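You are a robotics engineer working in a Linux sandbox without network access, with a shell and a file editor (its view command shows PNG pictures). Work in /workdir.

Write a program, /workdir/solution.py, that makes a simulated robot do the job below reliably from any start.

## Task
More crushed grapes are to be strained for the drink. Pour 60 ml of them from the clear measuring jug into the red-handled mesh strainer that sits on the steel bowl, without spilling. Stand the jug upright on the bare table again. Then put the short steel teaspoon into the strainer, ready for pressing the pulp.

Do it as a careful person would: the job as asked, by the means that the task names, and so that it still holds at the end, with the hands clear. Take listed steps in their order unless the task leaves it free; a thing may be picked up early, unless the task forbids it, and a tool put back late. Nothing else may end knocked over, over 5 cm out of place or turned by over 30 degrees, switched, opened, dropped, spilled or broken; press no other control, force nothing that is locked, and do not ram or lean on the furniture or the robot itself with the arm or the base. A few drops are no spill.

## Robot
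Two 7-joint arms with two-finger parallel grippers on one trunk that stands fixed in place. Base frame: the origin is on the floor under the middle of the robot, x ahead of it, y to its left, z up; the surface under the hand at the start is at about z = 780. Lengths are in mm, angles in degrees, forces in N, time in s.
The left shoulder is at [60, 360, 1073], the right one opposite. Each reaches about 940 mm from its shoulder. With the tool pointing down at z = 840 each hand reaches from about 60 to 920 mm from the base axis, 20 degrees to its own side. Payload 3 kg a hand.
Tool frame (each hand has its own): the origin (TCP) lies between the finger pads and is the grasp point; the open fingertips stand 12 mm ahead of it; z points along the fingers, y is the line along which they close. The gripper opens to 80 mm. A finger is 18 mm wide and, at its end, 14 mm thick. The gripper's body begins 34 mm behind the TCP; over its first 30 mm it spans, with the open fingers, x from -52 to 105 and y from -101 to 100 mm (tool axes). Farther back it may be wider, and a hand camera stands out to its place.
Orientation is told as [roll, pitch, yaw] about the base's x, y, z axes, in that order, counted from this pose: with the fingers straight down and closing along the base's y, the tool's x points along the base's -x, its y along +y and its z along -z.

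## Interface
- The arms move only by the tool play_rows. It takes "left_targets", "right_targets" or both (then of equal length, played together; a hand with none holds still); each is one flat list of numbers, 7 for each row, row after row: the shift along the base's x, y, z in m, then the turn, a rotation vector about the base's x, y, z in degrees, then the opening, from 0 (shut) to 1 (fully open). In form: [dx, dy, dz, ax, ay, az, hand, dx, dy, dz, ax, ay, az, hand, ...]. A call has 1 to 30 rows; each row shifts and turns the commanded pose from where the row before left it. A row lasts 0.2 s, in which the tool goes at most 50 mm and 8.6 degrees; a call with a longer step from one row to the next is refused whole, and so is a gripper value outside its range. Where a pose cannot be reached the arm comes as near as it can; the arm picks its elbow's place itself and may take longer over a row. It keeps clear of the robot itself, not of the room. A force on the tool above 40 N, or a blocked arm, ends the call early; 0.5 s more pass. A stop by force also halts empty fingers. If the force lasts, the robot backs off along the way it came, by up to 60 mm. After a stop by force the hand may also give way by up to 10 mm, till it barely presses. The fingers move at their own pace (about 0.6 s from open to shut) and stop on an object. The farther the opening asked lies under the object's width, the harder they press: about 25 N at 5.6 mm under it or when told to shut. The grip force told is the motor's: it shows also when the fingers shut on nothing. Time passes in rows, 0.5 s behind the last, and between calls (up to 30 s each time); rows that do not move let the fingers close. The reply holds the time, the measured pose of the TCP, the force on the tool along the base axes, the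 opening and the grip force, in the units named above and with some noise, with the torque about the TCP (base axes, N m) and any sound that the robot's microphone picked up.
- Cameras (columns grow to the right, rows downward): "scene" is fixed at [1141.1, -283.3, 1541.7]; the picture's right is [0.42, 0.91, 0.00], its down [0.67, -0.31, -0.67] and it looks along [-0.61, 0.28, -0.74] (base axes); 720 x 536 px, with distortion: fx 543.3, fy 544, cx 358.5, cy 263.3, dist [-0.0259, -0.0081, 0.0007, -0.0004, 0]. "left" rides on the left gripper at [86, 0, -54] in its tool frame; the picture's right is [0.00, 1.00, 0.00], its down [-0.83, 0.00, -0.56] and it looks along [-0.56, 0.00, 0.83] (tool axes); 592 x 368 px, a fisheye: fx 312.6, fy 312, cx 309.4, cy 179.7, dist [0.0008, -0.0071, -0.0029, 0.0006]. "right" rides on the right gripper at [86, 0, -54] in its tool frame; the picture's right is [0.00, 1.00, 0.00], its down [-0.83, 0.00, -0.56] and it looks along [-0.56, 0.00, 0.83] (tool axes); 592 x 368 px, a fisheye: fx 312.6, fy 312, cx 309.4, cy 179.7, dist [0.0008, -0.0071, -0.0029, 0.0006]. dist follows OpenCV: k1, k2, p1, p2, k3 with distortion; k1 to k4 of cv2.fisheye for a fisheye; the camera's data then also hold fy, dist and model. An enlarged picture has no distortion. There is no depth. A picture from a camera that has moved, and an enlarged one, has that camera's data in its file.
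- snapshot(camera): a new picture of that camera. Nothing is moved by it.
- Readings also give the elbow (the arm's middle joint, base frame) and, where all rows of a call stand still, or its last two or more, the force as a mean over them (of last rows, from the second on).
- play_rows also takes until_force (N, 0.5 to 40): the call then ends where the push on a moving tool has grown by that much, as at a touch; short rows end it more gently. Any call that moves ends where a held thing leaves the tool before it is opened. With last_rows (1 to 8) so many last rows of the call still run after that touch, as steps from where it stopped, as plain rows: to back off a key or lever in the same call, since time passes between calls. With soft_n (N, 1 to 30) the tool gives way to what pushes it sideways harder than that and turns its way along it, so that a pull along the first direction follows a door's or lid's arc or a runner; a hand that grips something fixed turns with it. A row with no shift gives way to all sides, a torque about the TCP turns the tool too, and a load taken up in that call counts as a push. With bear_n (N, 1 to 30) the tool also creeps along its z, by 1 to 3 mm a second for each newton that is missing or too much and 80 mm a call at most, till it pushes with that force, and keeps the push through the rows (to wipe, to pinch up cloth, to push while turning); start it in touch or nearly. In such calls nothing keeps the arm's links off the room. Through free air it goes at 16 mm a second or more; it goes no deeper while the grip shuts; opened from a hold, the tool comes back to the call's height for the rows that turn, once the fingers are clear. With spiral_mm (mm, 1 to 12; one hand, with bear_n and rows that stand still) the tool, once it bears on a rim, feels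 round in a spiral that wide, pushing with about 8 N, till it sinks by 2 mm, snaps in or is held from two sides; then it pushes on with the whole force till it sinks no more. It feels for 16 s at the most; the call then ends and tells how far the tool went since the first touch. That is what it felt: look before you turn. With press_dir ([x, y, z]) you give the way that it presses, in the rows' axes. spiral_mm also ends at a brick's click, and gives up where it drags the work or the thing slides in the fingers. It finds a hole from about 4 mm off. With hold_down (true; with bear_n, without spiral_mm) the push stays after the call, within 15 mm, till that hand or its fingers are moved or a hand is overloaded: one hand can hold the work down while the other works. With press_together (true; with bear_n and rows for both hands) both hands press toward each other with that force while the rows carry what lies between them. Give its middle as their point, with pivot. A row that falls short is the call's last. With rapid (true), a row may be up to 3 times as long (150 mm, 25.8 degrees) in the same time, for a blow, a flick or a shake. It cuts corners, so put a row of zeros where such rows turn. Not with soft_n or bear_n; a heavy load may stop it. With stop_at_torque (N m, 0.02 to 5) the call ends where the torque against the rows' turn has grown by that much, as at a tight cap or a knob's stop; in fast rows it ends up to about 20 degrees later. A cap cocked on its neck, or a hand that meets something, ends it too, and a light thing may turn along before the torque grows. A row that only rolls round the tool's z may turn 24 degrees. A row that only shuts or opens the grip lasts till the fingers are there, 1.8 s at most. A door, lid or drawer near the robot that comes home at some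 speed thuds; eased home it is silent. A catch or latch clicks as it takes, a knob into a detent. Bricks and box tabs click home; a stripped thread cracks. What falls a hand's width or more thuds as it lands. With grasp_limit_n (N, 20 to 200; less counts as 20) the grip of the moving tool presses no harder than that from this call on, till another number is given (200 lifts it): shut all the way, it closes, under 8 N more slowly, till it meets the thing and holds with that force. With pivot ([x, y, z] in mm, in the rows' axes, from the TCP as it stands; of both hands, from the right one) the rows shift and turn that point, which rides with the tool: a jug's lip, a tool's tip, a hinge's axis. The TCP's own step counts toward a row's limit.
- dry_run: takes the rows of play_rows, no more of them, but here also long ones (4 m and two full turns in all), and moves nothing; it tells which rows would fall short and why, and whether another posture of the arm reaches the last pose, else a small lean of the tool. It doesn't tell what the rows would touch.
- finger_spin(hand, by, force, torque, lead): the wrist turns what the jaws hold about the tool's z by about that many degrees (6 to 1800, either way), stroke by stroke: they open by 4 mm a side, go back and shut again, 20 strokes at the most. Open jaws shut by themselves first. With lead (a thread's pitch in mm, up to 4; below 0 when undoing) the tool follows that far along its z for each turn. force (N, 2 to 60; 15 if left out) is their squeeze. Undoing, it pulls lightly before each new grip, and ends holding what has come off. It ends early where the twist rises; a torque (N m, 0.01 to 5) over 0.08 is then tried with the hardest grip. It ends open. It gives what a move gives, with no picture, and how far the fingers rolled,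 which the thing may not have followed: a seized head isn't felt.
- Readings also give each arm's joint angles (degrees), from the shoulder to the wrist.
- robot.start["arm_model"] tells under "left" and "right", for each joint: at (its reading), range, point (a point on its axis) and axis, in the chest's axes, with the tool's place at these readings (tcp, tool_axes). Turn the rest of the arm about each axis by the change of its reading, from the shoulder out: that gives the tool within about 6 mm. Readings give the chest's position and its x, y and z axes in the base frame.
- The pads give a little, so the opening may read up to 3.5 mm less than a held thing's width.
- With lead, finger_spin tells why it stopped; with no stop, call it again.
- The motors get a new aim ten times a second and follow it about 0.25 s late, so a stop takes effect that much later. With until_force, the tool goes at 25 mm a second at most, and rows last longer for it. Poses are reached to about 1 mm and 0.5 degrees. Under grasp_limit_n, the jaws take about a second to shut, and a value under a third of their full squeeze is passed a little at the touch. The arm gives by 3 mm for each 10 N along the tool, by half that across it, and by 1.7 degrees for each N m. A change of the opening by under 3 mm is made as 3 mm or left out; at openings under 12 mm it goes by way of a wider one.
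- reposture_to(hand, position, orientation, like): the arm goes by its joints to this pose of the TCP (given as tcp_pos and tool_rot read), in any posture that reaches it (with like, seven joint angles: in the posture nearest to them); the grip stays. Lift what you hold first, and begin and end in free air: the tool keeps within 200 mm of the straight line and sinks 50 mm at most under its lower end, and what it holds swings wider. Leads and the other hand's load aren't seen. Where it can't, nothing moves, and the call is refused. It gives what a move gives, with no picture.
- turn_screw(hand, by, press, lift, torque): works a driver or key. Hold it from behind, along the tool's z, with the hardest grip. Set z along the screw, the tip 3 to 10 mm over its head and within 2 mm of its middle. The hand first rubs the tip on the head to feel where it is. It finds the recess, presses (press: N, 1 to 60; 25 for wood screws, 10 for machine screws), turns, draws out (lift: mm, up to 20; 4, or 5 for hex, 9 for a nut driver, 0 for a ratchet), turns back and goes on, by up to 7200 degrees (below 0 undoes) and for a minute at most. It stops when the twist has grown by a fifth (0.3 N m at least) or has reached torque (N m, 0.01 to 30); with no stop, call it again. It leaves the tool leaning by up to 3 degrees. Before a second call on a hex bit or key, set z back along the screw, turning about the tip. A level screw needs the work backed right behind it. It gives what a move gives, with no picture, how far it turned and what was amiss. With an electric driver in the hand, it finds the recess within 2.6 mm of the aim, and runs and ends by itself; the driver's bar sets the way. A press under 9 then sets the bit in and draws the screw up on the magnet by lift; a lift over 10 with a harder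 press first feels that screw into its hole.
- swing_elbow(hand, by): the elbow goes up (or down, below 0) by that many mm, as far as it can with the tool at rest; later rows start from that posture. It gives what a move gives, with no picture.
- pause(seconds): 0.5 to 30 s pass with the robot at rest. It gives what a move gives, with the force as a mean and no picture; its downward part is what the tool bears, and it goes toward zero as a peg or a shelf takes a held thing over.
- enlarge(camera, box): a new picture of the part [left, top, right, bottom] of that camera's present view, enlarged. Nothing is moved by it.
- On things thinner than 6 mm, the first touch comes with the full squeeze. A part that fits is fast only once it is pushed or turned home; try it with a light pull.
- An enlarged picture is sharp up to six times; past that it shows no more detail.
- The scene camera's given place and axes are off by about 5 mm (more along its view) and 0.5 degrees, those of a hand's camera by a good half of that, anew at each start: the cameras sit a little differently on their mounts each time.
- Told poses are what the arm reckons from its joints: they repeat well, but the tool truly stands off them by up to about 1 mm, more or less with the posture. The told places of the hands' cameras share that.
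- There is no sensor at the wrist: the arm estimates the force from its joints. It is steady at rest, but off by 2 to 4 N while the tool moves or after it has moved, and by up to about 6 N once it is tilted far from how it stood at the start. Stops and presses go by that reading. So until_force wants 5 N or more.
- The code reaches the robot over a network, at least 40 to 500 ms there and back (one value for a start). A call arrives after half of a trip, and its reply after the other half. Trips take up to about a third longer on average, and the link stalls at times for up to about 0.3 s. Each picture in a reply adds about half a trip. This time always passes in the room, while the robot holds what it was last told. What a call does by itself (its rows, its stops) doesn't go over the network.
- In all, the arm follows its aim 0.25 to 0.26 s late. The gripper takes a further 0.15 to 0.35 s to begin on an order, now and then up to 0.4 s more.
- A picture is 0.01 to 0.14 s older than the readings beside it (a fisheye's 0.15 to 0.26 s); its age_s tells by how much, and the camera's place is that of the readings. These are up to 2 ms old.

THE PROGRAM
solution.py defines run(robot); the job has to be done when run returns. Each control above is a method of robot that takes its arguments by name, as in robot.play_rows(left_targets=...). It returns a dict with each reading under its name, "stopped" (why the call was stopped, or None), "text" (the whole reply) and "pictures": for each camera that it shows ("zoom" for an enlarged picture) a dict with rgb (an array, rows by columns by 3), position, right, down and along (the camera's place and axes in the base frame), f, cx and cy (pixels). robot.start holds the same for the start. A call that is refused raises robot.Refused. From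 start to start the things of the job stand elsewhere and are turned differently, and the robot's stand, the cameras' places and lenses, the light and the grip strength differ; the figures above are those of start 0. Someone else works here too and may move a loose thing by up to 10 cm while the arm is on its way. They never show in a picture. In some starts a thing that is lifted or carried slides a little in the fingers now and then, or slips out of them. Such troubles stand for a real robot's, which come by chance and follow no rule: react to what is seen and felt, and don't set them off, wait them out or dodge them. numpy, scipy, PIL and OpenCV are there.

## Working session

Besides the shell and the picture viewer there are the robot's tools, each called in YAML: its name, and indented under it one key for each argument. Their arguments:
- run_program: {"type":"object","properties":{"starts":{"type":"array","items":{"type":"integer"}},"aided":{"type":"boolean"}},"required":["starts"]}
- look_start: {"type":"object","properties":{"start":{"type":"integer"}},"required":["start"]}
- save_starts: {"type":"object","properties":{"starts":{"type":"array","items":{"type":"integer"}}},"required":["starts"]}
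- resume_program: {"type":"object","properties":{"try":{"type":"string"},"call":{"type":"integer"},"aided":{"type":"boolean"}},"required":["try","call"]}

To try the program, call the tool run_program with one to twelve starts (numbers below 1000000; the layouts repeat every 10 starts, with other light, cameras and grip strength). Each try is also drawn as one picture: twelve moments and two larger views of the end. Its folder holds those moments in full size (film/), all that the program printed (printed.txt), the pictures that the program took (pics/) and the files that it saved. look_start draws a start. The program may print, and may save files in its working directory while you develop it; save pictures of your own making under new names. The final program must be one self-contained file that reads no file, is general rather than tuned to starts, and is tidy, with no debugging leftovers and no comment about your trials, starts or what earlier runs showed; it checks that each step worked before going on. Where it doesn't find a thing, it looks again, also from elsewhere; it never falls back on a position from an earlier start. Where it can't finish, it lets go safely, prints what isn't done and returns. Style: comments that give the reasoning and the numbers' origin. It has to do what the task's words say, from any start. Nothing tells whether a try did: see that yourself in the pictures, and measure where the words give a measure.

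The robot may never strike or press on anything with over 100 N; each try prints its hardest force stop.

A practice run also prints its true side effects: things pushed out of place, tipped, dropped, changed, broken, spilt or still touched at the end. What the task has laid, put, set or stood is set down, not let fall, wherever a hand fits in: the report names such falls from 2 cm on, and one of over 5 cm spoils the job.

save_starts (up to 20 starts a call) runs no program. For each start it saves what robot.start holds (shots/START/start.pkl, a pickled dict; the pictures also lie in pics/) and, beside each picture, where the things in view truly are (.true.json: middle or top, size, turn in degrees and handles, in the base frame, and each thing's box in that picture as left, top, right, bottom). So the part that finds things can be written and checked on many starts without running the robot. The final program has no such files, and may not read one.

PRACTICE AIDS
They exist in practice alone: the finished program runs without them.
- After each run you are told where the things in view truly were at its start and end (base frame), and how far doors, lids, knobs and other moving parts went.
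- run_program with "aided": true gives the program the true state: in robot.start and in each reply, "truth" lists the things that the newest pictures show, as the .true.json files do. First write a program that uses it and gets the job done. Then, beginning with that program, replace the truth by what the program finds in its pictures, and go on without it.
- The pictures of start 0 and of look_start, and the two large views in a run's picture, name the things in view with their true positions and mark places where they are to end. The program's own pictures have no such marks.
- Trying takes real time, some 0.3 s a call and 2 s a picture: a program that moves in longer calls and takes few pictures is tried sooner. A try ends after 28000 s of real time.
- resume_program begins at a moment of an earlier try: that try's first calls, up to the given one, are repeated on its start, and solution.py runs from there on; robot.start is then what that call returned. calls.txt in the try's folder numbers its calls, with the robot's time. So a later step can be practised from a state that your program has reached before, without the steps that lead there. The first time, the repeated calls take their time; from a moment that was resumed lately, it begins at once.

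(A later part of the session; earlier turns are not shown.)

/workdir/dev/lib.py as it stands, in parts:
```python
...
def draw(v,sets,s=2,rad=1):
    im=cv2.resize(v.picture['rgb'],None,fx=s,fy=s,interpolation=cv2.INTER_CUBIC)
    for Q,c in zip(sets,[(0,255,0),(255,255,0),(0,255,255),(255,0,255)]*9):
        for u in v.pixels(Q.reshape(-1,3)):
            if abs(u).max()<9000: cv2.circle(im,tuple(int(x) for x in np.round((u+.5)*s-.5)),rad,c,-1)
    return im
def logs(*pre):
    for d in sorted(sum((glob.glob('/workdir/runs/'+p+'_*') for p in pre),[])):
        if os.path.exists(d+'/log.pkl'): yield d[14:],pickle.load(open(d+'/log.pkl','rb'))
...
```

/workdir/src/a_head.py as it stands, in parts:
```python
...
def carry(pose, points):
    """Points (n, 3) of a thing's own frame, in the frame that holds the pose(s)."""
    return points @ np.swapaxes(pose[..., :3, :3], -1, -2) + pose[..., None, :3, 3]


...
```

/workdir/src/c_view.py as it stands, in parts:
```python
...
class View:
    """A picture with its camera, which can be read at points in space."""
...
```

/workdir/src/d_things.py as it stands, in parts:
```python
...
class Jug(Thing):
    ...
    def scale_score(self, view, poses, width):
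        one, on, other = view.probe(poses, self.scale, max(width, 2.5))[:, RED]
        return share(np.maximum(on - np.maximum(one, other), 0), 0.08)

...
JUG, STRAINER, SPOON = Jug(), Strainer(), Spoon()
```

```bash
cd /workdir && cat src/d_things.py src/e_gauge.py src/f_kitchen.py
```

```text
# ----------------------------------------------------------------- things
# The sizes below are those of the utensils, measured in enlarged pictures.

def level_pose(parameters):
    """Poses for sets of x, y, z, yaw."""
    x, y, z, yaw = parameters.T
    return shift(x, y, z) @ turn('z', yaw)


def pan_shape(points, margin, radius, handle, top):
    """Which points lie within margin of a round body with a handle, 30 mm wide, along x."""
    x, y, z = np.moveaxis(points, -1, 0)
    distance = np.minimum(np.hypot(x, y) - radius, np.hypot(x - np.clip(x, 0, handle - 15), y) - 15)
    return (distance < margin) & (z < top + margin)


class Thing:
    """A utensil. Its origin lies at a patch that grapes have coloured, and its x runs toward its handle.

    Each has a height (of the origin, at rest), a patch (radius, height over the origin), an extent
    (height over the origin and radius of a ball that holds it) and a score that is 1 for a perfect fit.
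    Its pass_mark lies between what it scores and what other things in a kitchen do.
    """

    def candidates(self, views):
        """The places, likeliest first, where the views show a purple patch of the right size."""
        radius, rise = self.patch
        cell = radius / 5
        # The part of the table that the hands can reach.
        plane = grid(np.arange(200, 1000, cell), np.arange(-650, 700, cell), self.height)[:, :, 0]
        total = 0
        for view in views:
            purple = view.read(plane + rise * UP, cell)[PURPLE]
            # The second highest of eight values around the patch, as the handle may take one.
            ring = np.sort([np.roll(purple, np.rint(step[:2]).astype(int), (0, 1))
                            for step in polar(8, np.arange(0, 360, 45))], 0)[-2]
            middle = cv2.blur(np.nan_to_num(purple, nan=-1), (7, 7))
            total = total + np.sqrt(np.fmax(middle - ring, 0))   # the root favours what several views agree on
        total = cv2.blur(total, (3, 3))
        peaks = (total == cv2.dilate(total, np.ones((15, 15)))) & (total > 0)
        return plane[peaks][np.argsort(-total[peaks])]

    def fit(self, view, near):
        """The score and pose of the best fit within 24 mm of a place, at any yaw.

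        A camera's place is off by some mm, so the fit may leave the thing's height, at a small cost.
        """
        def score(sets, width):
            return self.score(view, level_pose(sets), width) - ((sets[:, 2] - self.height) / 60) ** 2
        span = np.arange(-24, 25, 3)
        trials = np.r_[near[:2], self.height, 0] + grid(span, span, 0, np.arange(0, 360, 3))
        value, best = best_fit(score, trials, (3, 3, 6, 3), (4, 3.5, 3, 2.5, 2, 1.5, 1.5))
        best[2] = self.height
        return value, level_pose(best)


class Jug(Thing):
    name, height, patch, extent, pass_mark = 'jug', TABLE, (50, 15), (75, 130), 0.38
    TOP = 145.0
    LIP = np.array([-71.0, 0.0, 143.0])

    def __init__(self):
        # The spout is two tangents that leave the rim 35 degrees to either side of its tip.
        angle = np.arange(-178, 180, 4)
        flare = np.cos(np.radians(np.maximum(abs(angle) - 145, 0)))
        self.rim = curve(polar(np.minimum(59 / flare, 70.3), angle, self.TOP))
        self.foot = polar(self.radius(0), np.arange(0, 360, 15))
        self.handle = curve(np.array([(68, 0, 133), (80, 0, 132), (91, 0, 126)]
                                     + [(96, 0, z) for z in range(115, 30, -12)]))
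        # The red scale (height, from and to what angle): long ticks, short ticks, figures.
        marks = ([(z, -110, -93) for z in (121.6, 95.5, 67, 37)] + [(z, -110, -101) for z in (108.6, 81.4, 52.3)]
                 + [(121.6, -89, -67), (95.5, -89, -77), (67, -89, -77), (37, -89, -77)])
        self.scale = np.hstack([curve(polar(self.radius(z), np.arange(a, b, 2), z)) for z, a, b in marks])

    def radius(self, z):
        return 50.5 + 9.5 * z / self.TOP

    def fills(self, points, margin):
        return pan_shape(points, margin, radius=71, handle=101, top=self.TOP)

    def scale_score(self, view, poses, width):
        one, on, other = view.probe(poses, self.scale, max(width, 2.5))[:, RED]
        return share(np.maximum(on - np.maximum(one, other), 0), 0.08)

    def score(self, view, poses, width):
        """Clear plastic is a little lighter and less red than the wood behind it; the scale shows on any ground."""
        def sheen(outline, half_width):
            one, on, other = view.probe(poses, outline, half_width)
            ridge = 2 * on - one - other
            return share(ridge[GREY] - ridge[RED], 0.15)
        return (0.45 * sheen(self.rim, width) + 0.1 * sheen(self.handle, 14)
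                + 0.45 * self.scale_score(view, poses, width))


class Strainer(Thing):
    name, height, patch, extent, pass_mark = 'strainer', TABLE + 68, (55, -8), (0, 185), 0.42
    RADIUS = 60.0

    def __init__(self):
        self.mouth = curve(polar(self.RADIUS - 3, np.arange(0, 360, 5)))
        self.grip = curve(polar(np.arange(95, 175, 5), 0, -8))

    def fills(self, points, margin):
        return pan_shape(points, margin, radius=77, handle=190, top=3)   # with the bowl under it

    def score(self, view, poses, width):
        """Dark purple mesh inside a steel rim, and a red grip that points at its middle."""
        inside, _, outside = view.probe(poses, self.mouth, width)
        one, on, other = view.probe(poses, self.grip, 18)[:, RED]
        return (0.45 * share((inside - outside)[PURPLE], 0.08) + 0.3 * share((outside - inside)[GREY], 0.3)
                + 0.25 * share(on - np.maximum(one, other), 0.2))


class Spoon(Thing):
    name, height, patch, extent, pass_mark = 'teaspoon', TABLE, (15, 6), (0, 135), 0.45
    # Along the spoon: half its width, and the height of its edge over the table.
    SHAPE = np.array([(-27, 0, 6), (-24, 4, 6), (-15, 8.9, 7), (-5, 11.6, 8), (3, 12, 8.5), (15, 9, 9),
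                      (24, 3.4, 10), (33, 2.3, 10), (45, 2.4, 9.5), (58, 3, 8), (72, 3.9, 6.5), (86, 4.8, 4.5),
                      (101, 5.7, 2.5), (110, 4.7, 2.5), (115, 0, 2.5)])

    def __init__(self):
        corners = np.vstack([self.SHAPE * [1, -1, 1], self.SHAPE[-2::-1]])
        steps = np.arange(0, len(corners) - 1, 1 / 3)
        outline = curve(np.transpose([np.interp(steps, range(len(corners)), column) for column in corners.T]))
        self.bowl, self.handle = outline[:, outline[0, :, 0] < 24], outline[:, outline[0, :, 0] > 30]
        self.stain = curve(polar(1, np.arange(0, 360, 12)) * [23, 9.7, 0] + [-1, 0, 8])

    def edge_score(self, view, poses, width, outline):
        """Steel mirrors the room, so an edge may be light or dark; what also changes along it is just clutter."""
        inside, _, outside = view.probe(poses, outline, 0.65 * width)[:, [GREY, RED]]
        return share((abs(inside - outside) - abs(outside - np.roll(outside, 1, -1))).sum(0), 0.22)

    def stain_score(self, view, poses, width):
        inside, _, outside = view.probe(poses, self.stain, max(width, 2.5))[:, PURPLE]
        return share(inside - outside, 0.08)

    def score(self, view, poses, width):
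        """The weakest of the three parts counts twice: a grape or a long edge has just one of them."""
        parts = np.array([self.stain_score(view, poses, width), self.edge_score(view, poses, width, self.bowl),
                          self.edge_score(view, poses, width, self.handle)])
        return (parts.sum(0) + parts.min(0)) / 4

    def lies_in(self, view, strainer):
        """Whether the handle rises out of the pulp across the strainer's rim; at rest it slopes by 20 degrees."""
        def score(sets, width):
            heading, skew, inside = sets.T
            poses = (strainer @ turn('z', heading) @ shift(Strainer.RADIUS, 0, 3) @ turn('z', skew)
                     @ turn('y', -20) @ shift(-np.clip(inside, 55, 90), 0, -5))
            return self.edge_score(view, poses, width, self.handle)
        trials = grid(np.arange(0, 360, 2), np.arange(-30, 31, 3), np.arange(55, 91, 7))
        return best_fit(score, trials, (2, 3, 7), (4, 4, 3, 2, 2))[0]


JUG, STRAINER, SPOON = Jug(), Strainer(), Spoon()


class Gauge:
    """Reads how much pulp stands in the strainer, from a camera that keeps still.

    Pulp and wet mesh have much the same colour, but the mesh is grainy and the
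    pulp smooth. The border between them on the far wall is measured against
    the rim in the same picture, so the camera's exact place doesn't matter.
    """
    HEIGHTS = np.arange(-34, -6, 0.1)   # over the middle of the rim's wire
    RADII = np.interp(HEIGHTS, [-36, -25, -18, -15, -10, -4], [21, 35.5, 43.5, 46.5, 50.8, 55])
    VOLUMES = np.cumsum(np.pi * RADII ** 2 * 0.1) / 1000

    def __init__(self, view, centre):
        self.outward = polar(1, np.arange(0, 360, 0.5))
        along = unit(centre - view.eye)
        right = unit(np.cross(along, UP))
        axes = np.array([right, np.cross(right, along), 3 * along])   # distance shows least
        self.score, offset = best_fit(lambda sets, width: self._rim_score(view, centre + sets @ axes, width),
                                      grid(*[np.arange(-4, 5)] * 3), (1, 1, 1), (1.5, 1, 1, 0.6, 0.6, 0.6))
        self.centre = centre + offset @ axes

    def _sides(self, view, points, normals, width):
        """Brightness and graininess just inside and just outside a ring."""
        grey = view.read(np.stack([points - width * normals, points + width * normals]))[GREY]
        return grey, np.tanh(abs(grey - np.roll(grey, 1, -1)) / 0.08)

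    def _rim_score(self, view, centres, width):
        wire = centres[:, None] + 60 * self.outward
        normals = view.across(wire[0], np.cross(UP, self.outward))
        # The wire is 2.3 mm in radius; a collar inside it ends 3.6 mm inward and 3.8 mm down.
        inset = np.maximum(2.3, 3.6 * (normals * self.outward).sum(1) + 3.8 * normals[:, 2])
        grey, grain = self._sides(view, wire - inset[:, None] * normals, normals, width)
        far = normals[:, 2] > 0
        return share((grain[0] - grain[1])[:, far], 1) + 0.5 * share((grey[1] - grey[0])[:, ~far], 0.8)

    def read(self, view):
        """The ml of pulp over the lowest of HEIGHTS, or None where no border shows."""
        rings = self.centre + self.RADII[:, None, None] * self.outward + self.HEIGHTS[:, None, None] * UP
        _, grain = self._sides(view, rings, view.across(rings, np.cross(UP, self.outward)), 0.8)
        # Only what is seen through the mouth counts.
        through = rings + (view.eye - rings) * (self.centre - rings)[..., 2:] / (view.eye - rings)[..., 2:]
        seen = norm(through - self.centre, axis=-1) < 53
        below, above = cv2.blur(np.nansum(grain * seen, -1) / np.maximum(seen.sum(-1), 1), (9, 1))
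        # Grain below a ring weighs more, so that a fleck on the mesh can't pass for the border.
        k = (above - 1.3 * below).argmax()
        self.clarity = above[k] - below[k]
        return self.VOLUMES[k] if self.clarity > 0.06 else None


# ---------------------------------------------------------------- looking

class Kitchen:
    """Keeps track of where the things are, with the three cameras."""
    # What the left hand looks at (x, y), from how far, along what heading and how steeply; the right mirrors it.
    LOOKOUTS = [(500, 220, 520, -12, 66), (680, 170, 470, -25, 58), (480, 120, 430, -45, 58)]
    # Corners of the hand in the tool frame: fingertips, palm, its box, camera, wrist.
    HAND = np.array([(0, -25, 10), (0, 25, 10), (0, -95, -40), (0, -50, -40), (0, 50, -40), (0, 95, -40),
                     (0, -95, -100), (0, 95, -100), (-50, 0, -45), (100, 0, -42), (-40, 0, -140)])

    def __init__(self, robot, arms):
        self.robot, self.arms = robot, {arm.name: arm for arm in arms}
        self.first_views = {name: View(robot.start['pictures'][name]) for name in ('left', 'right', 'scene')}
        self.mounts = {arm.name: inv(arm.pose) @ self.first_views[arm.name].camera for arm in arms}
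        self.places = {}

    def snapshot(self, camera):
        return View(self.robot.snapshot(camera=camera)['pictures'][camera])

    def close_up(self, camera, centre, radius):
        """An enlarged view of a ball; the whole view where the ball is outside it or too near to gain by that."""
        lens = self.first_views[camera]
        pose = self.arms[camera].pose @ self.mounts[camera] if camera in self.arms else lens.camera
        along = unit(centre - origin(pose))
        right = unit(np.cross(along, pose[:3, 1]))
        pixels = lens.pixels(centre + polar(radius, np.arange(0, 360, 30)) @ [right, np.cross(right, along), along], pose)
        low, high = np.clip([pixels.min(0), pixels.max(0)], 0, lens.size).astype(int)
        if (high - low).min() < 40 or norm(centre - origin(pose)) < 1.5 * radius:
            return self.snapshot(camera)
        return View(self.robot.enlarge(camera=camera, box=low.tolist() + high.tolist())['pictures']['zoom'])

    def spot(self, thing, near, cameras):
        """The thing's pose, if it is near that place. One camera after the other is asked, till one is sure."""
        best_score, best_pose = thing.pass_mark, None
        rise, radius = thing.extent
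        for camera in cameras:
            score, pose = thing.fit(self.close_up(camera, near + rise * UP, radius), near)
            if score > best_score:
                best_score, best_pose = score, pose
            if score > thing.pass_mark + 0.15:
                break
        return best_pose

    def survey(self, x, y, distance, heading, elevation):
        """Look over the table with both (empty) hands for the things whose place is not known."""
        for arm in self.arms.values():
            arm.rise()
            arm.opening = 80.0
            arm.move(viewpoint((x, y * arm.side, TABLE), distance, heading * arm.side, elevation))
        views = [self.snapshot(camera) for camera in self.first_views]
        for thing in (STRAINER, JUG, SPOON):
            for near in [] if thing in self.places else thing.candidates(views)[:4]:
                hands = ['left', 'right'] if near[1] > 0 else ['right', 'left']
                pose = self.spot(thing, near, hands + ['scene'])
                if pose is not None:
                    self.places[thing] = pose
                    break

    def find(self, thing):
        lookouts = list(self.LOOKOUTS)
        while thing not in self.places:
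            if not lookouts:
                raise Impasse(f'the {thing.name} is nowhere to be seen')
            self.survey(*lookouts.pop(0))
        return self.places[thing]

    def confirm(self, thing, cameras, trust=1.0):
        """Look at a thing again, as someone may have moved it; trust is the weight of the new position."""
        before = self.places.pop(thing)
        pose = self.spot(thing, origin(before), cameras)
        if pose is None:
            raise Setback(f'the {thing.name} is not where it was')
        self.places[thing] = pose
        move, rotation = difference(before, pose)
        if norm(move) > 20 or norm(rotation) > 15:   # more than two cameras disagree by
            raise Setback(f'the {thing.name} has moved')
        self.places[thing] = shift(*(trust - 1) * move) @ pose
        return self.places[thing]

    def bare_places(self, home, cameras):
        """Poses for the jug within 100 mm of home, the best first.

        Bare wood has no sharp edges, unlike the mat, the table's rim and anything that lies there.
        """
        cell, span = 3, np.arange(-180, 181, 3)
        moves = grid(span, span, 0)[:, :, 0]
        plane = origin(home) + moves
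        free = 0
        for camera in cameras:   # an arm may hide the place from one of them
            view = self.close_up(camera, origin(home), 200)
            detail = abs(view.read(plane, 2) - view.read(plane, 6))
            smooth = np.pad(np.uint8(detail[GREY] + 2 * detail[PURPLE] < 0.13), 1)   # the wood's grain is under 0.1
            free = np.maximum(free, cell * cv2.distanceTransform(smooth, cv2.DIST_L2, 5)[1:-1, 1:-1])
        distance = norm(moves, axis=-1)
        merit = np.minimum(free, JUG.radius(0) + 12) - 0.1 * distance
        if SPOON in self.places:   # leave the hand, 100 mm to either side, room to pick up the spoon
            handle = origin(self.places[SPOON] @ shift(70))
            merit += 0.2 * np.minimum(norm(plane - handle, axis=-1), 220)
        near = (distance <= 100) & (moves % 12 == 0).all(-1)
        return shift(*moves[near][np.argsort(-merit[near])].T) @ home

    def clear(self, path):
        """Whether the hand keeps off the jug and the strainer in all these poses."""
        corners = carry(np.array(path), self.HAND)
        return not any(thing.fills(carry(inv(self.places[thing]), corners), 12).any() for thing in (JUG, STRAINER))
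```

```bash
cd /workdir && cat src/g_job.py src/h_run.py
```

```text
# ----------------------------------------------------------------- grasps
# A grasp is the tool's pose in the frame of the thing.

PINCH_OPENING = 30.0   # leaves 12 mm a side around the jug's wall or the spoon's handle
HOVER = 130.0          # from this far off a grasp, the hand camera takes in the whole thing
CARRY_HEIGHT = STRAINER.height + 55   # of the jug's foot, which still clears the strainer after a slide


def jug_grasp(angle, lean):
    """A pinch of the wall (2.8 mm thick, 3.6 degrees of taper) from above, at that angle from the handle.

    It is as deep as the palm allows, which begins 34 mm behind the TCP and is 40 mm thick.
    """
    z = JUG.TOP + 1.5 - 34 * np.cos(np.radians(lean)) + 20 * np.sin(np.radians(lean))
    return turn('z', angle) @ shift(JUG.radius(z) - 1.4, 0, z) @ turn('y', 3.6) @ turn('z', 90) @ DOWN @ turn('y', -lean)


def spoon_grasp(lean):
    """A pinch of the handle where it arches over the table, with the lower corner of the fingertips 1 mm up."""
    return shift(73, 0, 1) @ DOWN @ turn('y', lean) @ shift(9, 0, -12)


def pouring(centre, heading, tilt):
    """The jug's pose with its lip 6 mm short of the strainer's middle and 32 mm up, or as high as its foot needs."""
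    foot = carry(turn('y', -tilt), JUG.foot - JUG.LIP)[:, 2].min()
    return shift(*centre) @ turn('z', heading + 180) @ shift(6, 0, max(32, 22 - foot)) @ turn('y', -tilt) @ shift(*-JUG.LIP)


def spoon_in(centre, heading):
    """The spoon with its bowl in the middle of the pulp and its handle 5 mm over the rim, pointing along heading."""
    return shift(*centre) @ turn('z', heading) @ shift(STRAINER.RADIUS, 0, 8) @ turn('y', -15) @ shift(-70, 0, -5)


class Load:
    """A thing between the fingers."""

    def __init__(self, kitchen, arm, thing, grasp):
        self.kitchen, self.arm, self.thing = kitchen, arm, thing
        self.grasp = self.first_grasp = grasp

    @property
    def held(self):
        return self.arm.width > 1

    def go(self, path, speed):
        self.arm.go(path, speed)
        if not self.held:
            raise Setback(f'the {self.thing.name} is not in the fingers')


class HeldJug(Load):
    """The jug, whose scale lies right before the hand camera and shows any slide in the fingers."""

    def __init__(self, kitchen, arm, grasp):
        super().__init__(kitchen, arm, JUG, grasp)
        # The jug still stands where it was gripped, so what is off now is the camera's place.
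        span = np.arange(-10, 11, 2)
        _, error = self._match(lambda sets: shift(*sets.T), grid(span, span, span), (2, 2, 2))
        self.camera_error = shift(*error)

    def _match(self, change, trials, step):
        view, tool = self.kitchen.snapshot(self.arm.name), self.arm.pose
        return best_fit(lambda sets, width: JUG.scale_score(view, tool @ change(sets) @ inv(self.first_grasp), width),
                        trials, step, (5, 4, 4, 3, 3))

    @property
    def slide(self):
        return self.grasp[2, 3] - self.first_grasp[2, 3]

    def track(self):
        """Bring the grasp up to date; false if the scale doesn't show. The wall can move only along the pads."""
        def slid(sets):
            x, z, pivot = sets.T
            return shift(x, 0, z) @ turn('y', pivot)
        trials = grid(np.arange(-24, 25, 3), np.arange(-6, 43, 3), np.arange(-20, 21, 4))
        score, best = self._match(lambda sets: self.camera_error @ slid(sets), trials, (3, 3, 4))
        if score < 0.3:
            return False
        grasp = self.first_grasp @ inv(slid(best))
        move, rotation = difference(self.grasp, grasp)
        if norm(move) > 5 or norm(rotation) > 3:   # less is the scatter of the fit
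            self.grasp = grasp
        return True

    def check(self, limit=24):
        """The pinch is 40 mm deep, and some 16 of them are needed to keep the level jug from prying it open."""
        if not (self.track() or self.track()):
            raise Setback('the jug does not sit in the fingers as it should')
        if self.slide > limit:
            raise Setback(f'the jug has slid by {self.slide:.0f} mm in the fingers')

    def carry(self, goal):
        """Bring the jug over the goal, keeping its foot at CARRY_HEIGHT or more."""
        def raised(tool):
            foot = carry(tool @ inv(self.grasp), JUG.foot)[:, 2].min()
            return shift(z=max(0, CARRY_HEIGHT - foot)) @ tool
        lift, way = self.arm.plan([raised(self.arm.pose), raised(goal @ self.grasp)])[1]
        self.go(line(self.arm.pose, lift[-1], *GENTLE) + [raised(tool) for tool in way], LADEN)

    def set_down(self, place):
        """Lower the jug upright till the table is felt; from 35 mm up, in case it slides on the way."""
        for _ in range(3):
            self.track()
            self.go([shift(z=35) @ place @ self.grasp], GENTLE)
            self.track()
            self.go([shift(z=25) @ place @ self.grasp], GENTLE)
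            touched = self.arm.feel(shift(z=-10) @ place @ self.grasp)
            self.track()
            if touched and (self.arm.pose @ inv(self.grasp))[2, 3] < TABLE + 10:
                self.kitchen.places[JUG] = place
                return
        raise Setback('the jug does not come to rest on the table')


class HeldSpoon(Load):

    def __init__(self, kitchen, arm, grasp):
        super().__init__(kitchen, arm, SPOON, grasp)

    def track(self):
        """The stain, right under the hand camera, shows how far the spoon has slid along itself."""
        view, spoon = self.kitchen.snapshot(self.arm.name), self.arm.pose @ inv(self.first_grasp)
        trials = grid(np.arange(-30, 31, 2), np.arange(-6, 7, 2), np.arange(-9, 7, 3))
        score, move = best_fit(lambda sets, width: SPOON.stain_score(view, spoon @ shift(*sets.T), width),
                               trials, (2, 2, 3), (4, 3, 2.5, 2.5))
        if score < 0.4:
            raise Setback('the teaspoon does not sit in the fingers as it should')
        self.grasp = shift(-move[0]) @ self.first_grasp


# ---------------------------------------------------------------- the job

class Job:

    def __init__(self, robot):
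        self.readings = dict(robot.start)
        self.arms = self.left, self.right = [Arm(robot, name, self.readings) for name in ('left', 'right')]
        self.kitchen = Kitchen(robot, self.arms)
        self.load = None
        self.jug_lifts = self.spoon_lifts = 0
        self.first_level = None   # ml in the strainer before the pour
        self.poured = 0.0

    def other(self, arm):
        return self.right if arm is self.left else self.left

    def release(self):
        """Open the fingers around what rests already, and draw them straight up."""
        arm = self.load.arm
        arm.grip(PINCH_OPENING)
        self.load = None
        arm.rise()

    def let_go(self):
        """Put what is held back on the table, and take the hands up."""
        if self.load and self.load.held and self.load.thing is JUG:
            self.return_jug()
        elif self.load and self.load.held:
            self.return_spoon()
        elif self.load:
            self.kitchen.places.pop(self.load.thing, None)
            self.release()
        for arm in self.arms:
            arm.rise()

    # -- the jug

    def plan_pour(self, jug):
        """The room to the joint limits, the grasp and the heading of the best way to pour.

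        The left hand pinches the wall next to the handle: there the scale faces its camera, and the tilted
        jug hangs from it with the mouth free. Its wrist tilts the jug best about square to the arm.
        """
        centre, ways = origin(self.kitchen.find(STRAINER)), []
        for lean in (12, 22):
            grasp = jug_grasp(-33.75, lean)
            reach = self.left.plan([jug @ grasp @ shift(z=-HOVER), jug @ grasp,
                                    shift(z=CARRY_HEIGHT - TABLE) @ jug @ grasp])[0]
            room, heading = max((self.left.plan([pouring(centre, h, tilt) @ grasp for tilt in (45, 75, 105)])[0], h)
                                for h in bearing(centre - self.left.shoulder) + np.array([100, 110]))
            ways.append((min(reach, room, 8), grasp, heading))
        return max(ways, key=lambda way: way[0])

    def take_jug(self, arm, grasp):
        self.other(arm).stand_by(origin(self.kitchen.find(STRAINER)))
        arm.opening = PINCH_OPENING
        jug = self.kitchen.find(JUG)
        for distance, speed in ((HOVER, BRISK), (60, LADEN)):   # at 60 the fingertips are just over the rim
            arm.move(jug @ grasp @ shift(z=-distance), speed=speed)
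            jug = self.kitchen.confirm(JUG, [arm.name])
        stopped = arm.play([jug @ grasp], (5, 1), until_force=8)
        if stopped and norm(difference(arm.pose, jug @ grasp)[0]) > 5:
            raise Setback('the fingers met something on their way around the wall of the jug')
        grasp = inv(jug) @ arm.pose
        arm.grip(0)
        self.load = HeldJug(self.kitchen, arm, grasp)
        if not 1 < arm.width < 8:
            self.release()
            raise Setback('the fingers did not close on the wall of the jug')

    def turn_jug(self):
        """Turn the jug on its spot, by another part of its wall, till the pouring grasp is within reach."""
        jug = self.kitchen.find(JUG)
        for yaw in (40, -40, 80, -80, 120, -120, 160, -160):
            if self.plan_pour(jug @ turn('z', yaw))[0] < 8:
                continue
            for arm, angle in itertools.product(self.arms, (-78.75, 33.75, 78.75, -123.75, 123.75)):
                grasp = jug_grasp(angle, 12)
                swing = [shift(z=45) @ turn('z', part) for part in np.linspace(0, yaw, abs(yaw) // 10)]
                if arm.plan([jug @ grasp @ shift(z=-HOVER), jug @ grasp, *jug @ swing @ grasp])[0] >= 8:
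                    self.take_jug(arm, grasp)
                    jug = self.kitchen.find(JUG)
                    self.load.go(jug @ swing @ grasp, GENTLE)
                    self.load.set_down(jug @ turn('z', yaw))
                    self.release()
                    return
        raise Impasse('the jug is out of reach')

    def return_jug(self):
        jug, home = self.load, self.kitchen.find(JUG)
        helper = self.other(jug.arm)
        helper.stand_by(origin(home))
        place = home
        if norm(origin(jug.arm.pose @ inv(jug.grasp) - home)[:2]) > 60:   # else it has hung over its place all along
            places = self.kitchen.bare_places(home, [helper.name, 'scene'])[:30]
            place = next((pose for pose in places if jug.arm.plan([pose @ jug.grasp])[0] >= 0), home)
            jug.track()
            jug.carry(place)
        jug.set_down(place)
        self.release()

    def pour(self):
        kitchen = self.kitchen
        room, grasp, heading = self.plan_pour(kitchen.find(JUG))
        if room < 3:
            self.turn_jug()
            room, grasp, heading = self.plan_pour(kitchen.find(JUG))
        self.take_jug(self.left, grasp)
        jug = self.load
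        jug.carry(kitchen.find(JUG))
        self.jug_lifts += 1
        jug.check(8 if self.jug_lifts <= 2 else 24)   # here, over its place, a fresh grip costs little
        centre = origin(kitchen.confirm(STRAINER, ['right', 'scene'], trust=0.3))
        jug.carry(pouring(centre, heading, 45))
        jug.check()
        jug.go([pouring(centre, heading, tilt) @ jug.grasp for tilt in (45, 50, 55, 60)], GENTLE)
        # From low down and 45 degrees to the side, the right camera sees past the jug to the strainer's far wall.
        self.right.move(viewpoint(centre, 380, heading - 45, 32))
        self.dose(origin(kitchen.confirm(STRAINER, ['right'], trust=0.5)), heading, 60)

    def dose(self, centre, heading, tilt):
        """Tilt the jug bit by bit till the level in the strainer has risen by AMOUNT, and tilt it back."""
        jug = self.load
        view = self.kitchen.close_up('right', centre, 75)
        gauge = Gauge(view, origin(STRAINER.fit(view, centre)[1]))

        def tip(by, speed=GENTLE):
            nonlocal tilt
            tilts = np.linspace(tilt, tilt + by, int(abs(by) / 5) + 2)[1:]
            tilt += by
            jug.go([pouring(centre, heading, t) @ jug.grasp for t in tilts], speed)

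        def level():
            for _ in range(2):
                volume = gauge.read(self.kitchen.close_up('right', gauge.centre, 70))
                if volume is not None:
                    return volume
            raise Setback('the level in the strainer does not show')

        if self.first_level is None:
            self.first_level = np.median([level() for _ in range(3)])
        else:
            self.poured = level() - self.first_level
        while self.poured < AMOUNT - 4:
            before, rate, lag = self.poured, 0.0, 0.0
            try:
                while self.poured + rate * lag < AMOUNT:
                    if tilt > 120:
                        raise Impasse('no more comes out of the jug')
                    then, earlier = self.readings['time'], self.poured
                    if self.poured < before + 3:
                        jug.check(28)
                        tip(4 if tilt < 75 else 2 if before < AMOUNT / 2 else 1)
                    else:   # a degree frees some 8 ml, which the thick pulp takes seconds to deliver
                        tip(1 if rate < 2 else 0)
                    self.poured = level() - self.first_level
                    interval = self.readings['time'] - then
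                    # What runs on is a second's flow while the jug tilts back, and that of the link's delay.
                    rate, lag = (self.poured - earlier) / interval, 1 + 0.4 * interval
            finally:
                tip(-20, LADEN)
            self.poured = np.median([level() for _ in range(3)]) - self.first_level
        jug.track()
        tip(45 - tilt)
        print(f'Poured {self.poured:.0f} ml.')

    def stand_jug(self):
        """The outline that is fitted is that of an upright jug on the table, so finding it checks the step."""
        if self.load:
            self.return_jug()
            self.left.stand_by(origin(self.kitchen.find(JUG)))
            self.kitchen.confirm(JUG, ['left', 'right', 'scene'], trust=0.5)
        self.kitchen.find(JUG)

    # -- the spoon

    def plan_spoon(self):
        """The arm, the grasp, the handle's heading in the strainer, and the spoon's stations on its way there."""
        self.kitchen.find(JUG)
        spoon, strainer = self.kitchen.find(SPOON), self.kitchen.find(STRAINER)
        centre, ways = origin(strainer), []
        # The hand does its turning before it comes within 260 mm of the strainer.
        away = (origin(spoon) - centre) * [1, 1, 0]
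        away *= min(1, 260 / norm(away))
        arms = sorted(self.arms, key=lambda arm: norm(arm.shoulder - origin(spoon)))
        # 105 mm up the spoon clears the strainer, 185 mm up the jug as well.
        for height, lean, arm, offset in itertools.product((105, 185), (20, 30), arms, (30, 15, 45, 0, 60)):
            grasp, heading = spoon_grasp(lean), bearing(arm.shoulder - centre) + offset * arm.side
            if abs(wrap(heading - bearing(strainer[:3, 0]))) < 28:   # the fingers need room beside the red handle
                continue
            goal = spoon_in(centre, heading)
            above = shift(z=TABLE + height - goal[2, 3]) @ goal
            stations = np.array([shift(z=HOVER) @ spoon, spoon, shift(z=height) @ spoon, shift(*away) @ above, above, goal])
            room, legs = arm.plan(list(stations @ grasp))
            if room >= 0 and self.kitchen.clear(sum(legs[1:-1], [])):
                ways.append((room, arm, grasp, heading, stations[2:5]))
                if room >= 15:
                    break
        if not ways:
            raise Impasse('no hand can get at the teaspoon')
        return max(ways, key=lambda way: way[0])[1:]

    def take_spoon(self, arm, grasp):
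        self.other(arm).stand_by(origin(self.kitchen.find(STRAINER)))
        arm.opening = PINCH_OPENING
        spoon = self.kitchen.find(SPOON)
        arm.move(shift(z=CLEAR_HEIGHT - TABLE) @ spoon @ grasp)
        for height in (HOVER, 30):
            arm.move(shift(z=height) @ spoon @ grasp, speed=LADEN)
            spoon = self.kitchen.confirm(SPOON, [arm.name])
        # The handle is just 7 mm high, so the fingertips feel for the table and close 1 mm over it.
        arm.go([shift(z=12) @ spoon @ grasp], GENTLE)
        arm.feel(shift(z=-8) @ spoon @ grasp)
        arm.go([shift(z=1) @ arm.pose], GENTLE)
        arm.grip(0)
        self.load = HeldSpoon(self.kitchen, arm, grasp)
        if not 2 < arm.width < 12:
            self.release()
            raise Setback('the fingers did not close on the handle of the teaspoon')

    def return_spoon(self):
        arm, home = self.load.arm, self.kitchen.find(SPOON) @ self.load.grasp
        arm.rise()
        arm.move(shift(z=CLEAR_HEIGHT - TABLE) @ home, shift(z=30) @ home, speed=LADEN)
        arm.feel(home)
        self.release()

    def spoon_is_in(self, arm, heading):
        """Look down into the strainer from the side on which the spoon's handle should be."""
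        centre = origin(self.kitchen.find(STRAINER))
        arm.move(viewpoint(centre + polar(25, heading), 250, heading, 85))
        view = self.kitchen.close_up(arm.name, centre, 130)
        return SPOON.lies_in(view, STRAINER.fit(view, centre)[1]) > 0.58

    def lay_spoon(self):
        # A spoon that left the fingers early may well have come to lie in the strainer.
        if self.spoon_lifts and self.spoon_is_in(*self.spoon_side):
            return
        arm, grasp, heading, (lifted, halt, above) = self.plan_spoon()
        self.take_spoon(arm, grasp)
        self.spoon_lifts, self.spoon_side = 1, (arm, heading)
        spoon = self.load
        spoon.go([shift(z=lifted[2, 3] - TABLE) @ arm.pose], GENTLE)
        spoon.go(arm.plan([halt @ grasp, above @ grasp])[1][0], LADEN)
        spoon.track()
        centre = origin(self.kitchen.confirm(STRAINER, [self.other(arm).name, 'scene'], trust=0.2))
        goal = spoon_in(centre, heading) @ spoon.grasp
        spoon.go([above @ grasp, shift(z=15) @ goal], LADEN)
        arm.feel(goal)
        self.release()
        if not self.spoon_is_in(arm, heading):
            self.kitchen.places.pop(SPOON)
            raise Setback('the teaspoon is not seen in the strainer')


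def persist(robot, step, tries, recover=None):
    """Try a step till it works, with a recovery between the tries."""
    for k in range(tries):
        try:
            if k and recover:
                recover()
            return step()
        except (Setback, robot.Refused) as trouble:
            print(f'Setback: {trouble}.')
    raise Impasse(f'{tries} tries failed')


def run(robot):
    job = Job(robot)
    steps = [(f'pour {AMOUNT:.0f} ml into the strainer', job.pour),
             ('stand the jug on the bare table', job.stand_jug),
             ('put the teaspoon into the strainer', job.lay_spoon)]
    try:
        while steps:
            persist(robot, steps[0][1], 8, job.let_go)
            steps.pop(0)
    except Impasse as reason:
        print(f'Giving up, with {job.poured:.0f} ml poured: {reason}.')
    try:
        persist(robot, job.let_go, 3)
    except Impasse:
        steps.append(('take the hands clear', None))
    print('Not done: ' + '; '.join(name for name, _ in steps) + '.' if steps else 'Done.')
```

```bash
cd /workdir && cat dev/build.sh dev/hook.py dev/pr.sh dev/lib.py dev/k6.py; ls; ls runs 2>/dev/null | tail -30; nproc
```

```text
cd /workdir; cat src/[a-h]_*.py "$@" > solution.py; python -m py_compile solution.py; wc -l solution.py

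# ---- practice hook
import pickle,sys,traceback
_LOG=[]; _T={}; _J=[]
def _tp(th):
    t=_T.get({'jug':'measuring jug','teaspoon':'teaspoon','strainer':'mesh strainer'}[th.name])
    if not t: return None
    if th is JUG: return shift(*t['centre'][:2],780)@turn('z',t['yaw'])@shift(-15)
    if th is SPOON: return shift(*t['centre'][:2],780)@turn('z',t['yaw'])@shift(-45)
    return shift(*(np.array([*t['centre'][:2],848])-polar(61.5,t['yaw']+270)))@turn('z',t['yaw']+270)
def _who(): return '.'.join(f.name for f in traceback.extract_stack() if hasattr(Job,f.name) or hasattr(Kitchen,f.name) or hasattr(HeldJug,f.name) or f.name=='level')
def _p(*a): print('#%.0f'%_J[0].readings['time'],*a)
class _R:
    def __init__(s,r): s.r=r; s.start=r.start; s.Refused=r.Refused; s.note(r.start)
    def note(s,r):
        t=r.get('truth') or []; t=t.get('things',t) if isinstance(t,dict) else t
        _T.update({x['name']:x for x in t if x['name'] in ('measuring jug','mesh strainer','teaspoon')})
    def __getattr__(s,n):
        def f(**k):
            r=getattr(s.r,n)(**k); s.note(r)
            if n in('snapshot','enlarge'):
                kind='zoom' if n=='enlarge' else k['camera']
                _LOG.append(dict(tag=_who(),cam=k['camera'],kind=kind,pic=r['pictures'][kind],truth=dict(_T),time=_J[0].readings['time'],pose={a.name:a.pose for a in _J[0].arms}))
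            elif r.get('stopped'):
                h='left' if 'left_targets' in k else 'right'; _p('stop',_who(),r['stopped'][:70],r[h+'_tcp_pos'],r[h+'_ft_force'],r[h+'_gripper_width'])
            return r
        return f
def _wrap(c,n,after):
    o=getattr(c,n)
    def f(s,*a,**k):
        r=o(s,*a,**k); after(s,r,*a); return r
    setattr(c,n,f)
def _xy(P): return np.r_[origin(P)[:2],bearing(P[:3,0])].round().astype(int).tolist()
def _fit(s,r,*a):
    t=_tp(s); _LOG[-1]['fit']=(s.name,a[1],r); _p('fit',len(_LOG)-1,s.name,_LOG[-1]['cam'],'%.2f'%r[0],_xy(r[1]),'' if t is None else 'err %s'%_xy(inv(t)@r[1]))
_wrap(Thing,'fit',_fit)
_wrap(Job,'__init__',lambda s,r,*a:_J.append(s))
_wrap(HeldJug,'_match',lambda s,r,*a:_p('match',len(_LOG)-1,'%.2f'%r[0],r[1].round().astype(int).tolist(),s.arm.width))
_wrap(HeldSpoon,'track',lambda s,r:_p('spoon slide',(origin(s.grasp-s.first_grasp)).round(1),s.arm.width))
_wrap(Gauge,'__init__',lambda s,r,*a:_p('gauge',s.centre.round(1),'%.2f'%s.score))
_wrap(Gauge,'read',lambda s,r,*a:print('#%.1f level'%_J[0].readings['time'],'%.1f'%np.degrees(np.arccos((_J[0].left.pose@inv(_J[0].load.grasp))[2,2])),r and round(r,1),'%.2f'%getattr(s,'clarity',0)))
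_wrap(Spoon,'lies_in',lambda s,r,*a:_p('lies_in',len(_LOG)-1,r))
_wrap(Job,'plan_pour',lambda s,r,*a:_p('plan_pour room %.0f z %.0f heading %.0f'%(r[0],r[1][2,3],r[2])))
_wrap(Job,'plan_spoon',lambda s,r:_p('plan_spoon',r[0].name,round(r[2])))
_wrap(Kitchen,'bare_places',lambda s,r,*a:_p('bare',origin(r[0]-a[0]).round()))
_run=run
def run(robot):
    t0=time.time()
    try: _main(_R(robot))
    except Exception: print(traceback.format_exc())
    finally: pickle.dump(_LOG,open('log.pkl','wb')); _p('real',round(time.time()-t0),'pics',len(_LOG)); print(' '*2500)
_main=_run
for d in /workdir/runs/$1*; do echo == ${d##*/}; sed 's/np.float64//g; s/  */ /g; s/, /,/g' $d/printed.txt | grep -v '^ *$' | grep -E "${2:-.}"; done
import pickle,time,sys,json,glob,os
sys.path.insert(0,'/workdir/dev')
from mont import mont
for f in sorted(glob.glob('/workdir/src/[a-x]_*.py')): exec(compile(open(f).read(),f,'exec'))
np.set_printoptions(suppress=True,linewidth=170,legacy='1.25')
def draw(v,sets,s=2,rad=1):
    im=cv2.resize(v.picture['rgb'],None,fx=s,fy=s,interpolation=cv2.INTER_CUBIC)
    for Q,c in zip(sets,[(0,255,0),(255,255,0),(0,255,255),(255,0,255)]*9):
        for u in v.pixels(Q.reshape(-1,3)):
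            if abs(u).max()<9000: cv2.circle(im,tuple(int(x) for x in np.round((u+.5)*s-.5)),rad,c,-1)
    return im
def logs(*pre):
    for d in sorted(sum((glob.glob('/workdir/runs/'+p+'_*') for p in pre),[])):
        if os.path.exists(d+'/log.pkl'): yield d[14:],pickle.load(open(d+'/log.pkl','rb'))
def tJ(T): t=T['measuring jug']; return shift(*t['centre'][:2],780)@turn('z',t['yaw'])@shift(-15)
def tQ(T): t=T['teaspoon']; return shift(*t['centre'][:2],780)@turn('z',t['yaw'])@shift(-45)
def tS(T): t=T['mesh strainer']; return shift(*(np.array([*t['centre'][:2],848])-polar(61.5,t['yaw']+270)))@turn('z',t['yaw']+270)
def shot(i):
    T={}
    for k in (i%10,i%10+10):
      for c in ['scene','left','right']:
        for t in json.load(open(f'/workdir/shots/{k}/pics/000_{c}.true.json'))['things']: T[t['name']]=t
    return pickle.load(open(f'/workdir/shots/{i}/start.pkl','rb')),T
def err(A,B):
    d=inv(B)@A; return np.r_[origin(d),bearing(d[:3,0])].round(1)
from lib import *
class R: pass
def mk(i):
    d,T=shot(i); r=R(); r.start=d; j=Job(r); j.kitchen.places={JUG:tJ(T),SPOON:tQ(T),STRAINER:tS(T)}; return j
def put(a,goal):
    room,legs=a.plan([goal]); _,q=a._follow(np.radians(a.readings[a.name+'_joint angles']),legs[0])
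    a.readings.update({a.name+'_joint angles':np.degrees(q),a.name+'_tcp_pos':origin(goal),a.name+'_tool_rot':Rotation.from_matrix((goal@DOWN)[:3,:3]).as_euler('xyz',degrees=True)}); return round(room)
def look(j,k):
    x,y,d,h,e=Kitchen.LOOKOUTS[k]; return [put(a,viewpoint((x,y*a.side,780),d,h*a.side,e)) for a in j.arms]
if __name__=='__main__':
  for i in range(10):
    j=mk(i); L=[look(j,k) for k in (0,1,2,0)]; t=time.time(); r=j.plan_pour(j.kitchen.places[JUG]); t1=time.time()-t
    for a in j.arms: a.move=lambda g,a=a:L.append(put(a,g)); a.stand_by(origin(j.kitchen.places[STRAINER])); a.stand_by(origin(j.kitchen.places[JUG]))
    t=time.time(); s=j.plan_spoon(); print(i,L,'pour',round(r[0]),round(r[1][2,3]),round(r[2]),'%.1fs'%t1,'spoon',s[0].name,round(s[2]),s[3][0][2,3]-780,'%.1fs'%(time.time()-t))
__pycache__
dev
pics
runs
shots
solution.py
src
start0
002_start4
003_start14
004_start4
005_start4
006_start4
007_start4
008_start4
009_start4
010_start4
011_start4
012_start4
013_start0
014_start1
014_start16
014_start2
014_start3
014_start5
014_start8
015_start0
015_start1
015_start10
015_start11
015_start13
015_start20
015_start3
015_start4
016_start107
016_start108
2
```

```bash
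cd /workdir && bash dev/pr.sh 016_start108 | head -70; cat dev/e7.py | head -80
```

```text
== 016_start108
#4 fit 3 strainer left 0.62 [753,50,162] err [-2,-3,4]
#4 fit 4 jug left 0.19 [726,40,-103] err [480,36,-51]
#4 fit 5 jug right 0.16 [710,43,150] err [468,26,-158]
#4 fit 6 jug scene 0.23 [717,38,50] err [476,28,102]
#4 fit 7 jug left 0.62 [400,396,-52] err [-2,-1,0]
#4 fit 8 teaspoon left 0.67 [485,107,75] err [1,2,0]
#4 plan_pour room 1 z 117 heading 86
#4 plan_pour room 8 z 117 heading 86
#17 fit 9 jug left 0.61 [401,393,-51] err [2,-2,1]
#20 fit 10 jug left 0.37 [401,393,-46] err [2,-2,6]
Setback: the jug is not where it was.
#28 fit 14 jug left 0.18 [723,41,-105] err [477,35,-53]
#28 fit 15 jug right 0.17 [707,43,149] err [466,23,-159]
#28 fit 16 jug scene 0.22 [717,38,50] err [476,28,102]
#28 fit 17 jug left 0.62 [400,397,-52] err [-2,0,0]
#28 plan_pour room 1 z 117 heading 86
#28 plan_pour room 8 z 117 heading 86
#40 fit 18 jug left 0.60 [402,393,-51] err [2,-2,1]
#44 fit 19 jug left 0.37 [401,393,-45] err [2,-2,7]
Setback: the jug is not where it was.
#52 fit 23 jug left 0.23 [680,81,15] err [419,25,67]
#52 fit 24 jug right 0.14 [673,64,23] err [429,9,75]
#52 fit 25 jug scene 0.18 [686,75,34] err [428,27,86]
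#52 fit 26 jug left 0.62 [400,397,-52] err [-2,-1,0]
#52 plan_pour room 1 z 117 heading 86
#52 plan_pour room 8 z 117 heading 86
#66 fit 27 jug left 0.61 [401,393,-51] err [2,-2,1]
#69 fit 28 jug left 0.38 [401,393,-44] err [2,-2,8]
Setback: the jug is not where it was.
#78 fit 32 jug left 0.18 [724,41,-103] err [478,36,-51]
#78 fit 33 jug right 0.15 [706,42,150] err [466,21,-158]
#78 fit 34 jug scene 0.23 [717,37,50] err [476,28,102]
#78 fit 35 jug left 0.62 [400,397,-52] err [-2,-1,0]
#78 plan_pour room 1 z 117 heading 86
#78 plan_pour room 8 z 117 heading 86
#92 fit 36 jug left 0.61 [401,393,-51] err [2,-2,1]
#95 fit 37 jug left 0.37 [402,393,-45] err [2,-2,7]
Setback: the jug is not where it was.
#104 fit 41 jug left 0.18 [725,43,145] err [477,37,-163]
#104 fit 42 jug right 0.16 [674,49,20] err [441,1,72]
#104 fit 43 jug scene 0.23 [717,38,50] err [476,28,102]
#104 fit 44 jug left 0.63 [400,397,-52] err [-2,-1,0]
#104 plan_pour room 1 z 117 heading 86
#104 plan_pour room 8 z 117 heading 86
#118 fit 45 jug left 0.60 [402,393,-50] err [2,-2,2]
#122 fit 46 jug left 0.37 [402,393,-52] err [2,-2,0]
Setback: the jug is not where it was.
#130 fit 50 jug left 0.20 [728,42,148] err [479,39,-160]
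#130 fit 51 jug right 0.16 [709,44,149] err [466,25,-159]
#130 fit 52 jug scene 0.22 [718,38,52] err [477,29,104]
#130 fit 53 jug left 0.62 [400,397,-52] err [-2,-1,0]
#130 plan_pour room 1 z 117 heading 86
#130 plan_pour room 8 z 117 heading 86
#144 fit 54 jug left 0.61 [401,393,-51] err [1,-2,1]
#147 fit 55 jug left 0.36 [401,393,-44] err [2,-2,8]
Setback: the jug is not where it was.
#155 fit 59 jug left 0.21 [726,43,148] err [478,38,-160]
#155 fit 60 jug right 0.16 [676,50,21] err [442,3,73]
#155 fit 61 jug scene 0.23 [717,38,53] err [476,28,105]
#155 fit 62 jug left 0.62 [400,397,-52] err [-2,-1,0]
#155 plan_pour room 1 z 117 heading 86
#155 plan_pour room 8 z 117 heading 86
#168 fit 63 jug left 0.60 [402,394,-51] err [2,-1,1]
#171 fit 64 jug left 0.36 [402,393,-45] err [2,-2,7]
Setback: the jug is not where it was.
#180 fit 68 jug left 0.19 [725,40,-103] err [479,36,-51]
#180 fit 69 jug right 0.16 [674,52,22] err [439,3,74]
#180 fit 70 jug scene 0.23 [717,38,50] err [476,28,102]
#180 fit 71 jug left 0.62 [400,396,-52] err [-2,-1,0]
def run(robot):
    b=Bot(robot); H='left'; O='right'
    S=np.array([802,51,850.]); P=np.array([462,-296,786.])
    G=rim_grasp2(-33.75,130,1,30)
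    SC=S+[730-802,670-51,0]
    az=80; d=Rz(az)[:,0]
    lip=S-d*5
    def pose(t):
        J=pour_pose([lip[0],lip[1],0],az,t)
        low=comp(J,(np.array([-51,0,0]),np.eye(3)))[0][2]
        z=max(S[2]+40, S[2]+25-low-max(0,t-40)*1.2)
        return comp(pour_pose([lip[0],lip[1],z],az,t),G)
    b.move(O,*view_pose(S+[0,0,-10],330,35,32))
    pic=b.snap(O,'w'); sc=b.snap('scene','w')
    def look(tag):
        b.zoom_at(O,pic,S+[0,0,-5],80,tag); b.zoom_at('scene',sc,S+[0,0,-5],75,'t')
    b.play(H,[pose(t) for t in np.arange(80,90.1,1)]); look('90')
    for t in np.arange(91,97.1,1):
        b.play(H,[pose(t-.5),pose(t)]); look(str(t))
        for k in range(3):
            b.play(H,[pose(t)]*(1+3*k)); look(str(t))
    b.play(H,[pose(t) for t in np.arange(t-3,59,-3)]); look('back')
    for k in range(3):
        b.last=robot.pause(seconds=30); look('wait')
    b.play(H,[pose(t) for t in np.arange(57,29,-3)])
    b.move(O,[450,-300,1100],DOWN)
    q,Q=comp((np.array([SC[0]+20,SC[1],799.]),Rz(-80)),G)
    b.move(H,q+[0,0,90],Q,mm=20); b.snap(H,'w'); show(b,H); b.move(H,q+[0,0,30],Q,mm=20); b.move(H,q+[0,0,-5],Q,mm=2,until_force=6)
    b.grip(H,0.35,10); b.move(H,q+[0,0,70]); b.move(H,[SC[0]-90,SC[1],1020],DOWN); pic=b.snap(H,'w'); b.zoom_at(H,pic,[SC[0]-80,SC[1],800],60,'weight')
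    b.move(H,[500,400,1150],DOWN)
    for a,e in [(-20,65),(-70,40)]:
        b.move(H,*view_pose(S,280,a,e)); b.grip(H,1,2); pic=b.snap(H,'w'); b.zoom_at(H,pic,S,85,'str')
    b.move(H,[500,400,1150],DOWN)
    for a,e in [(0,88),(86,88),(86,45),(86,20)]:
        b.move(O,*view_pose(P,230,a,e)); b.grip(O,1,2); pic=b.snap(O,'w'); b.zoom_at(O,pic,P,82,'spoon')
    b.save()
```

```bash
cd /workdir/dev && cat mont.py && cat > r1.py <<'E'
from lib import *
ims=[]
for name,L in logs('016'):
    for i,e in enumerate(L[:14]):
        if 'take_jug' in e['tag'] and 'fit' in e:
            v=View(e['pic']); s,P=e['fit'][2]
            print(name,i,e['kind'],s,JUG.scale_score(v,P[None],1.5))
            ims.append(draw(v,[carry(P,JUG.rim[0]),carry(P,JUG.handle[0]),carry(P,JUG.scale[0])],s=1))
print([i.shape for i in ims])
ims=[cv2.resize(i,(600,int(600*i.shape[0]/i.shape[1]))) for i in ims[:4]]
H=max(i.shape[0] for i in ims); ims=[np.pad(i,((0,H-i.shape[0]),(0,0),(0,0))) for i in ims]
cv2.imwrite('/workdir/pics/r1.png',np.vstack([np.hstack(ims[:2]),np.hstack(ims[2:4])])[...,::-1])
E
python r1.py
```

```text
import sys,pickle,cv2,numpy as np
def mont(ims,out,cols=3,w=480,h=None):
    h=h or w; T=[]
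    for im in ims:
        s=min(w/im.shape[1],h/im.shape[0]); r=cv2.resize(im,None,fx=s,fy=s,interpolation=cv2.INTER_AREA if s<1 else cv2.INTER_CUBIC)
        if r.ndim==2: r=np.dstack([r]*3)
        t=np.zeros((h,w,3),np.uint8); t[:min(h,r.shape[0]),:min(w,r.shape[1])]=r[:h,:w]; T.append(t)
    while len(T)%cols: T.append(T[0]*0)
    cv2.imwrite(out,np.vstack([np.hstack(T[i:i+cols]) for i in range(0,len(T),cols)])[:,:,::-1])
if __name__=='__main__':
    L=pickle.load(open(sys.argv[1]+'/log.pkl','rb'))
    idx=eval(sys.argv[2]) if len(sys.argv)>2 and sys.argv[2]!='all' else range(len(L))
    cols=int(sys.argv[3]) if len(sys.argv)>3 else 3; w=int(sys.argv[4]) if len(sys.argv)>4 else 480; h=int(sys.argv[5]) if len(sys.argv)>5 else None
    print([(i,L[i]['tag']) for i in idx])
    mont([L[i]['pic']['rgb'] for i in idx],'/workdir/pics/m.png',cols,w,h)
016_start107 7 zoom 0.8291236633662412 [0.8415779]
016_start107 8 left 0.7573507807944552 [0.63091844]
016_start108 9 zoom 0.6059274956553992 [0.24791212]
016_start108 10 left 0.37189192914031977 [0.18103668]
[(592, 592, 3), (368, 592, 3), (592, 592, 3), (368, 592, 3)]
```

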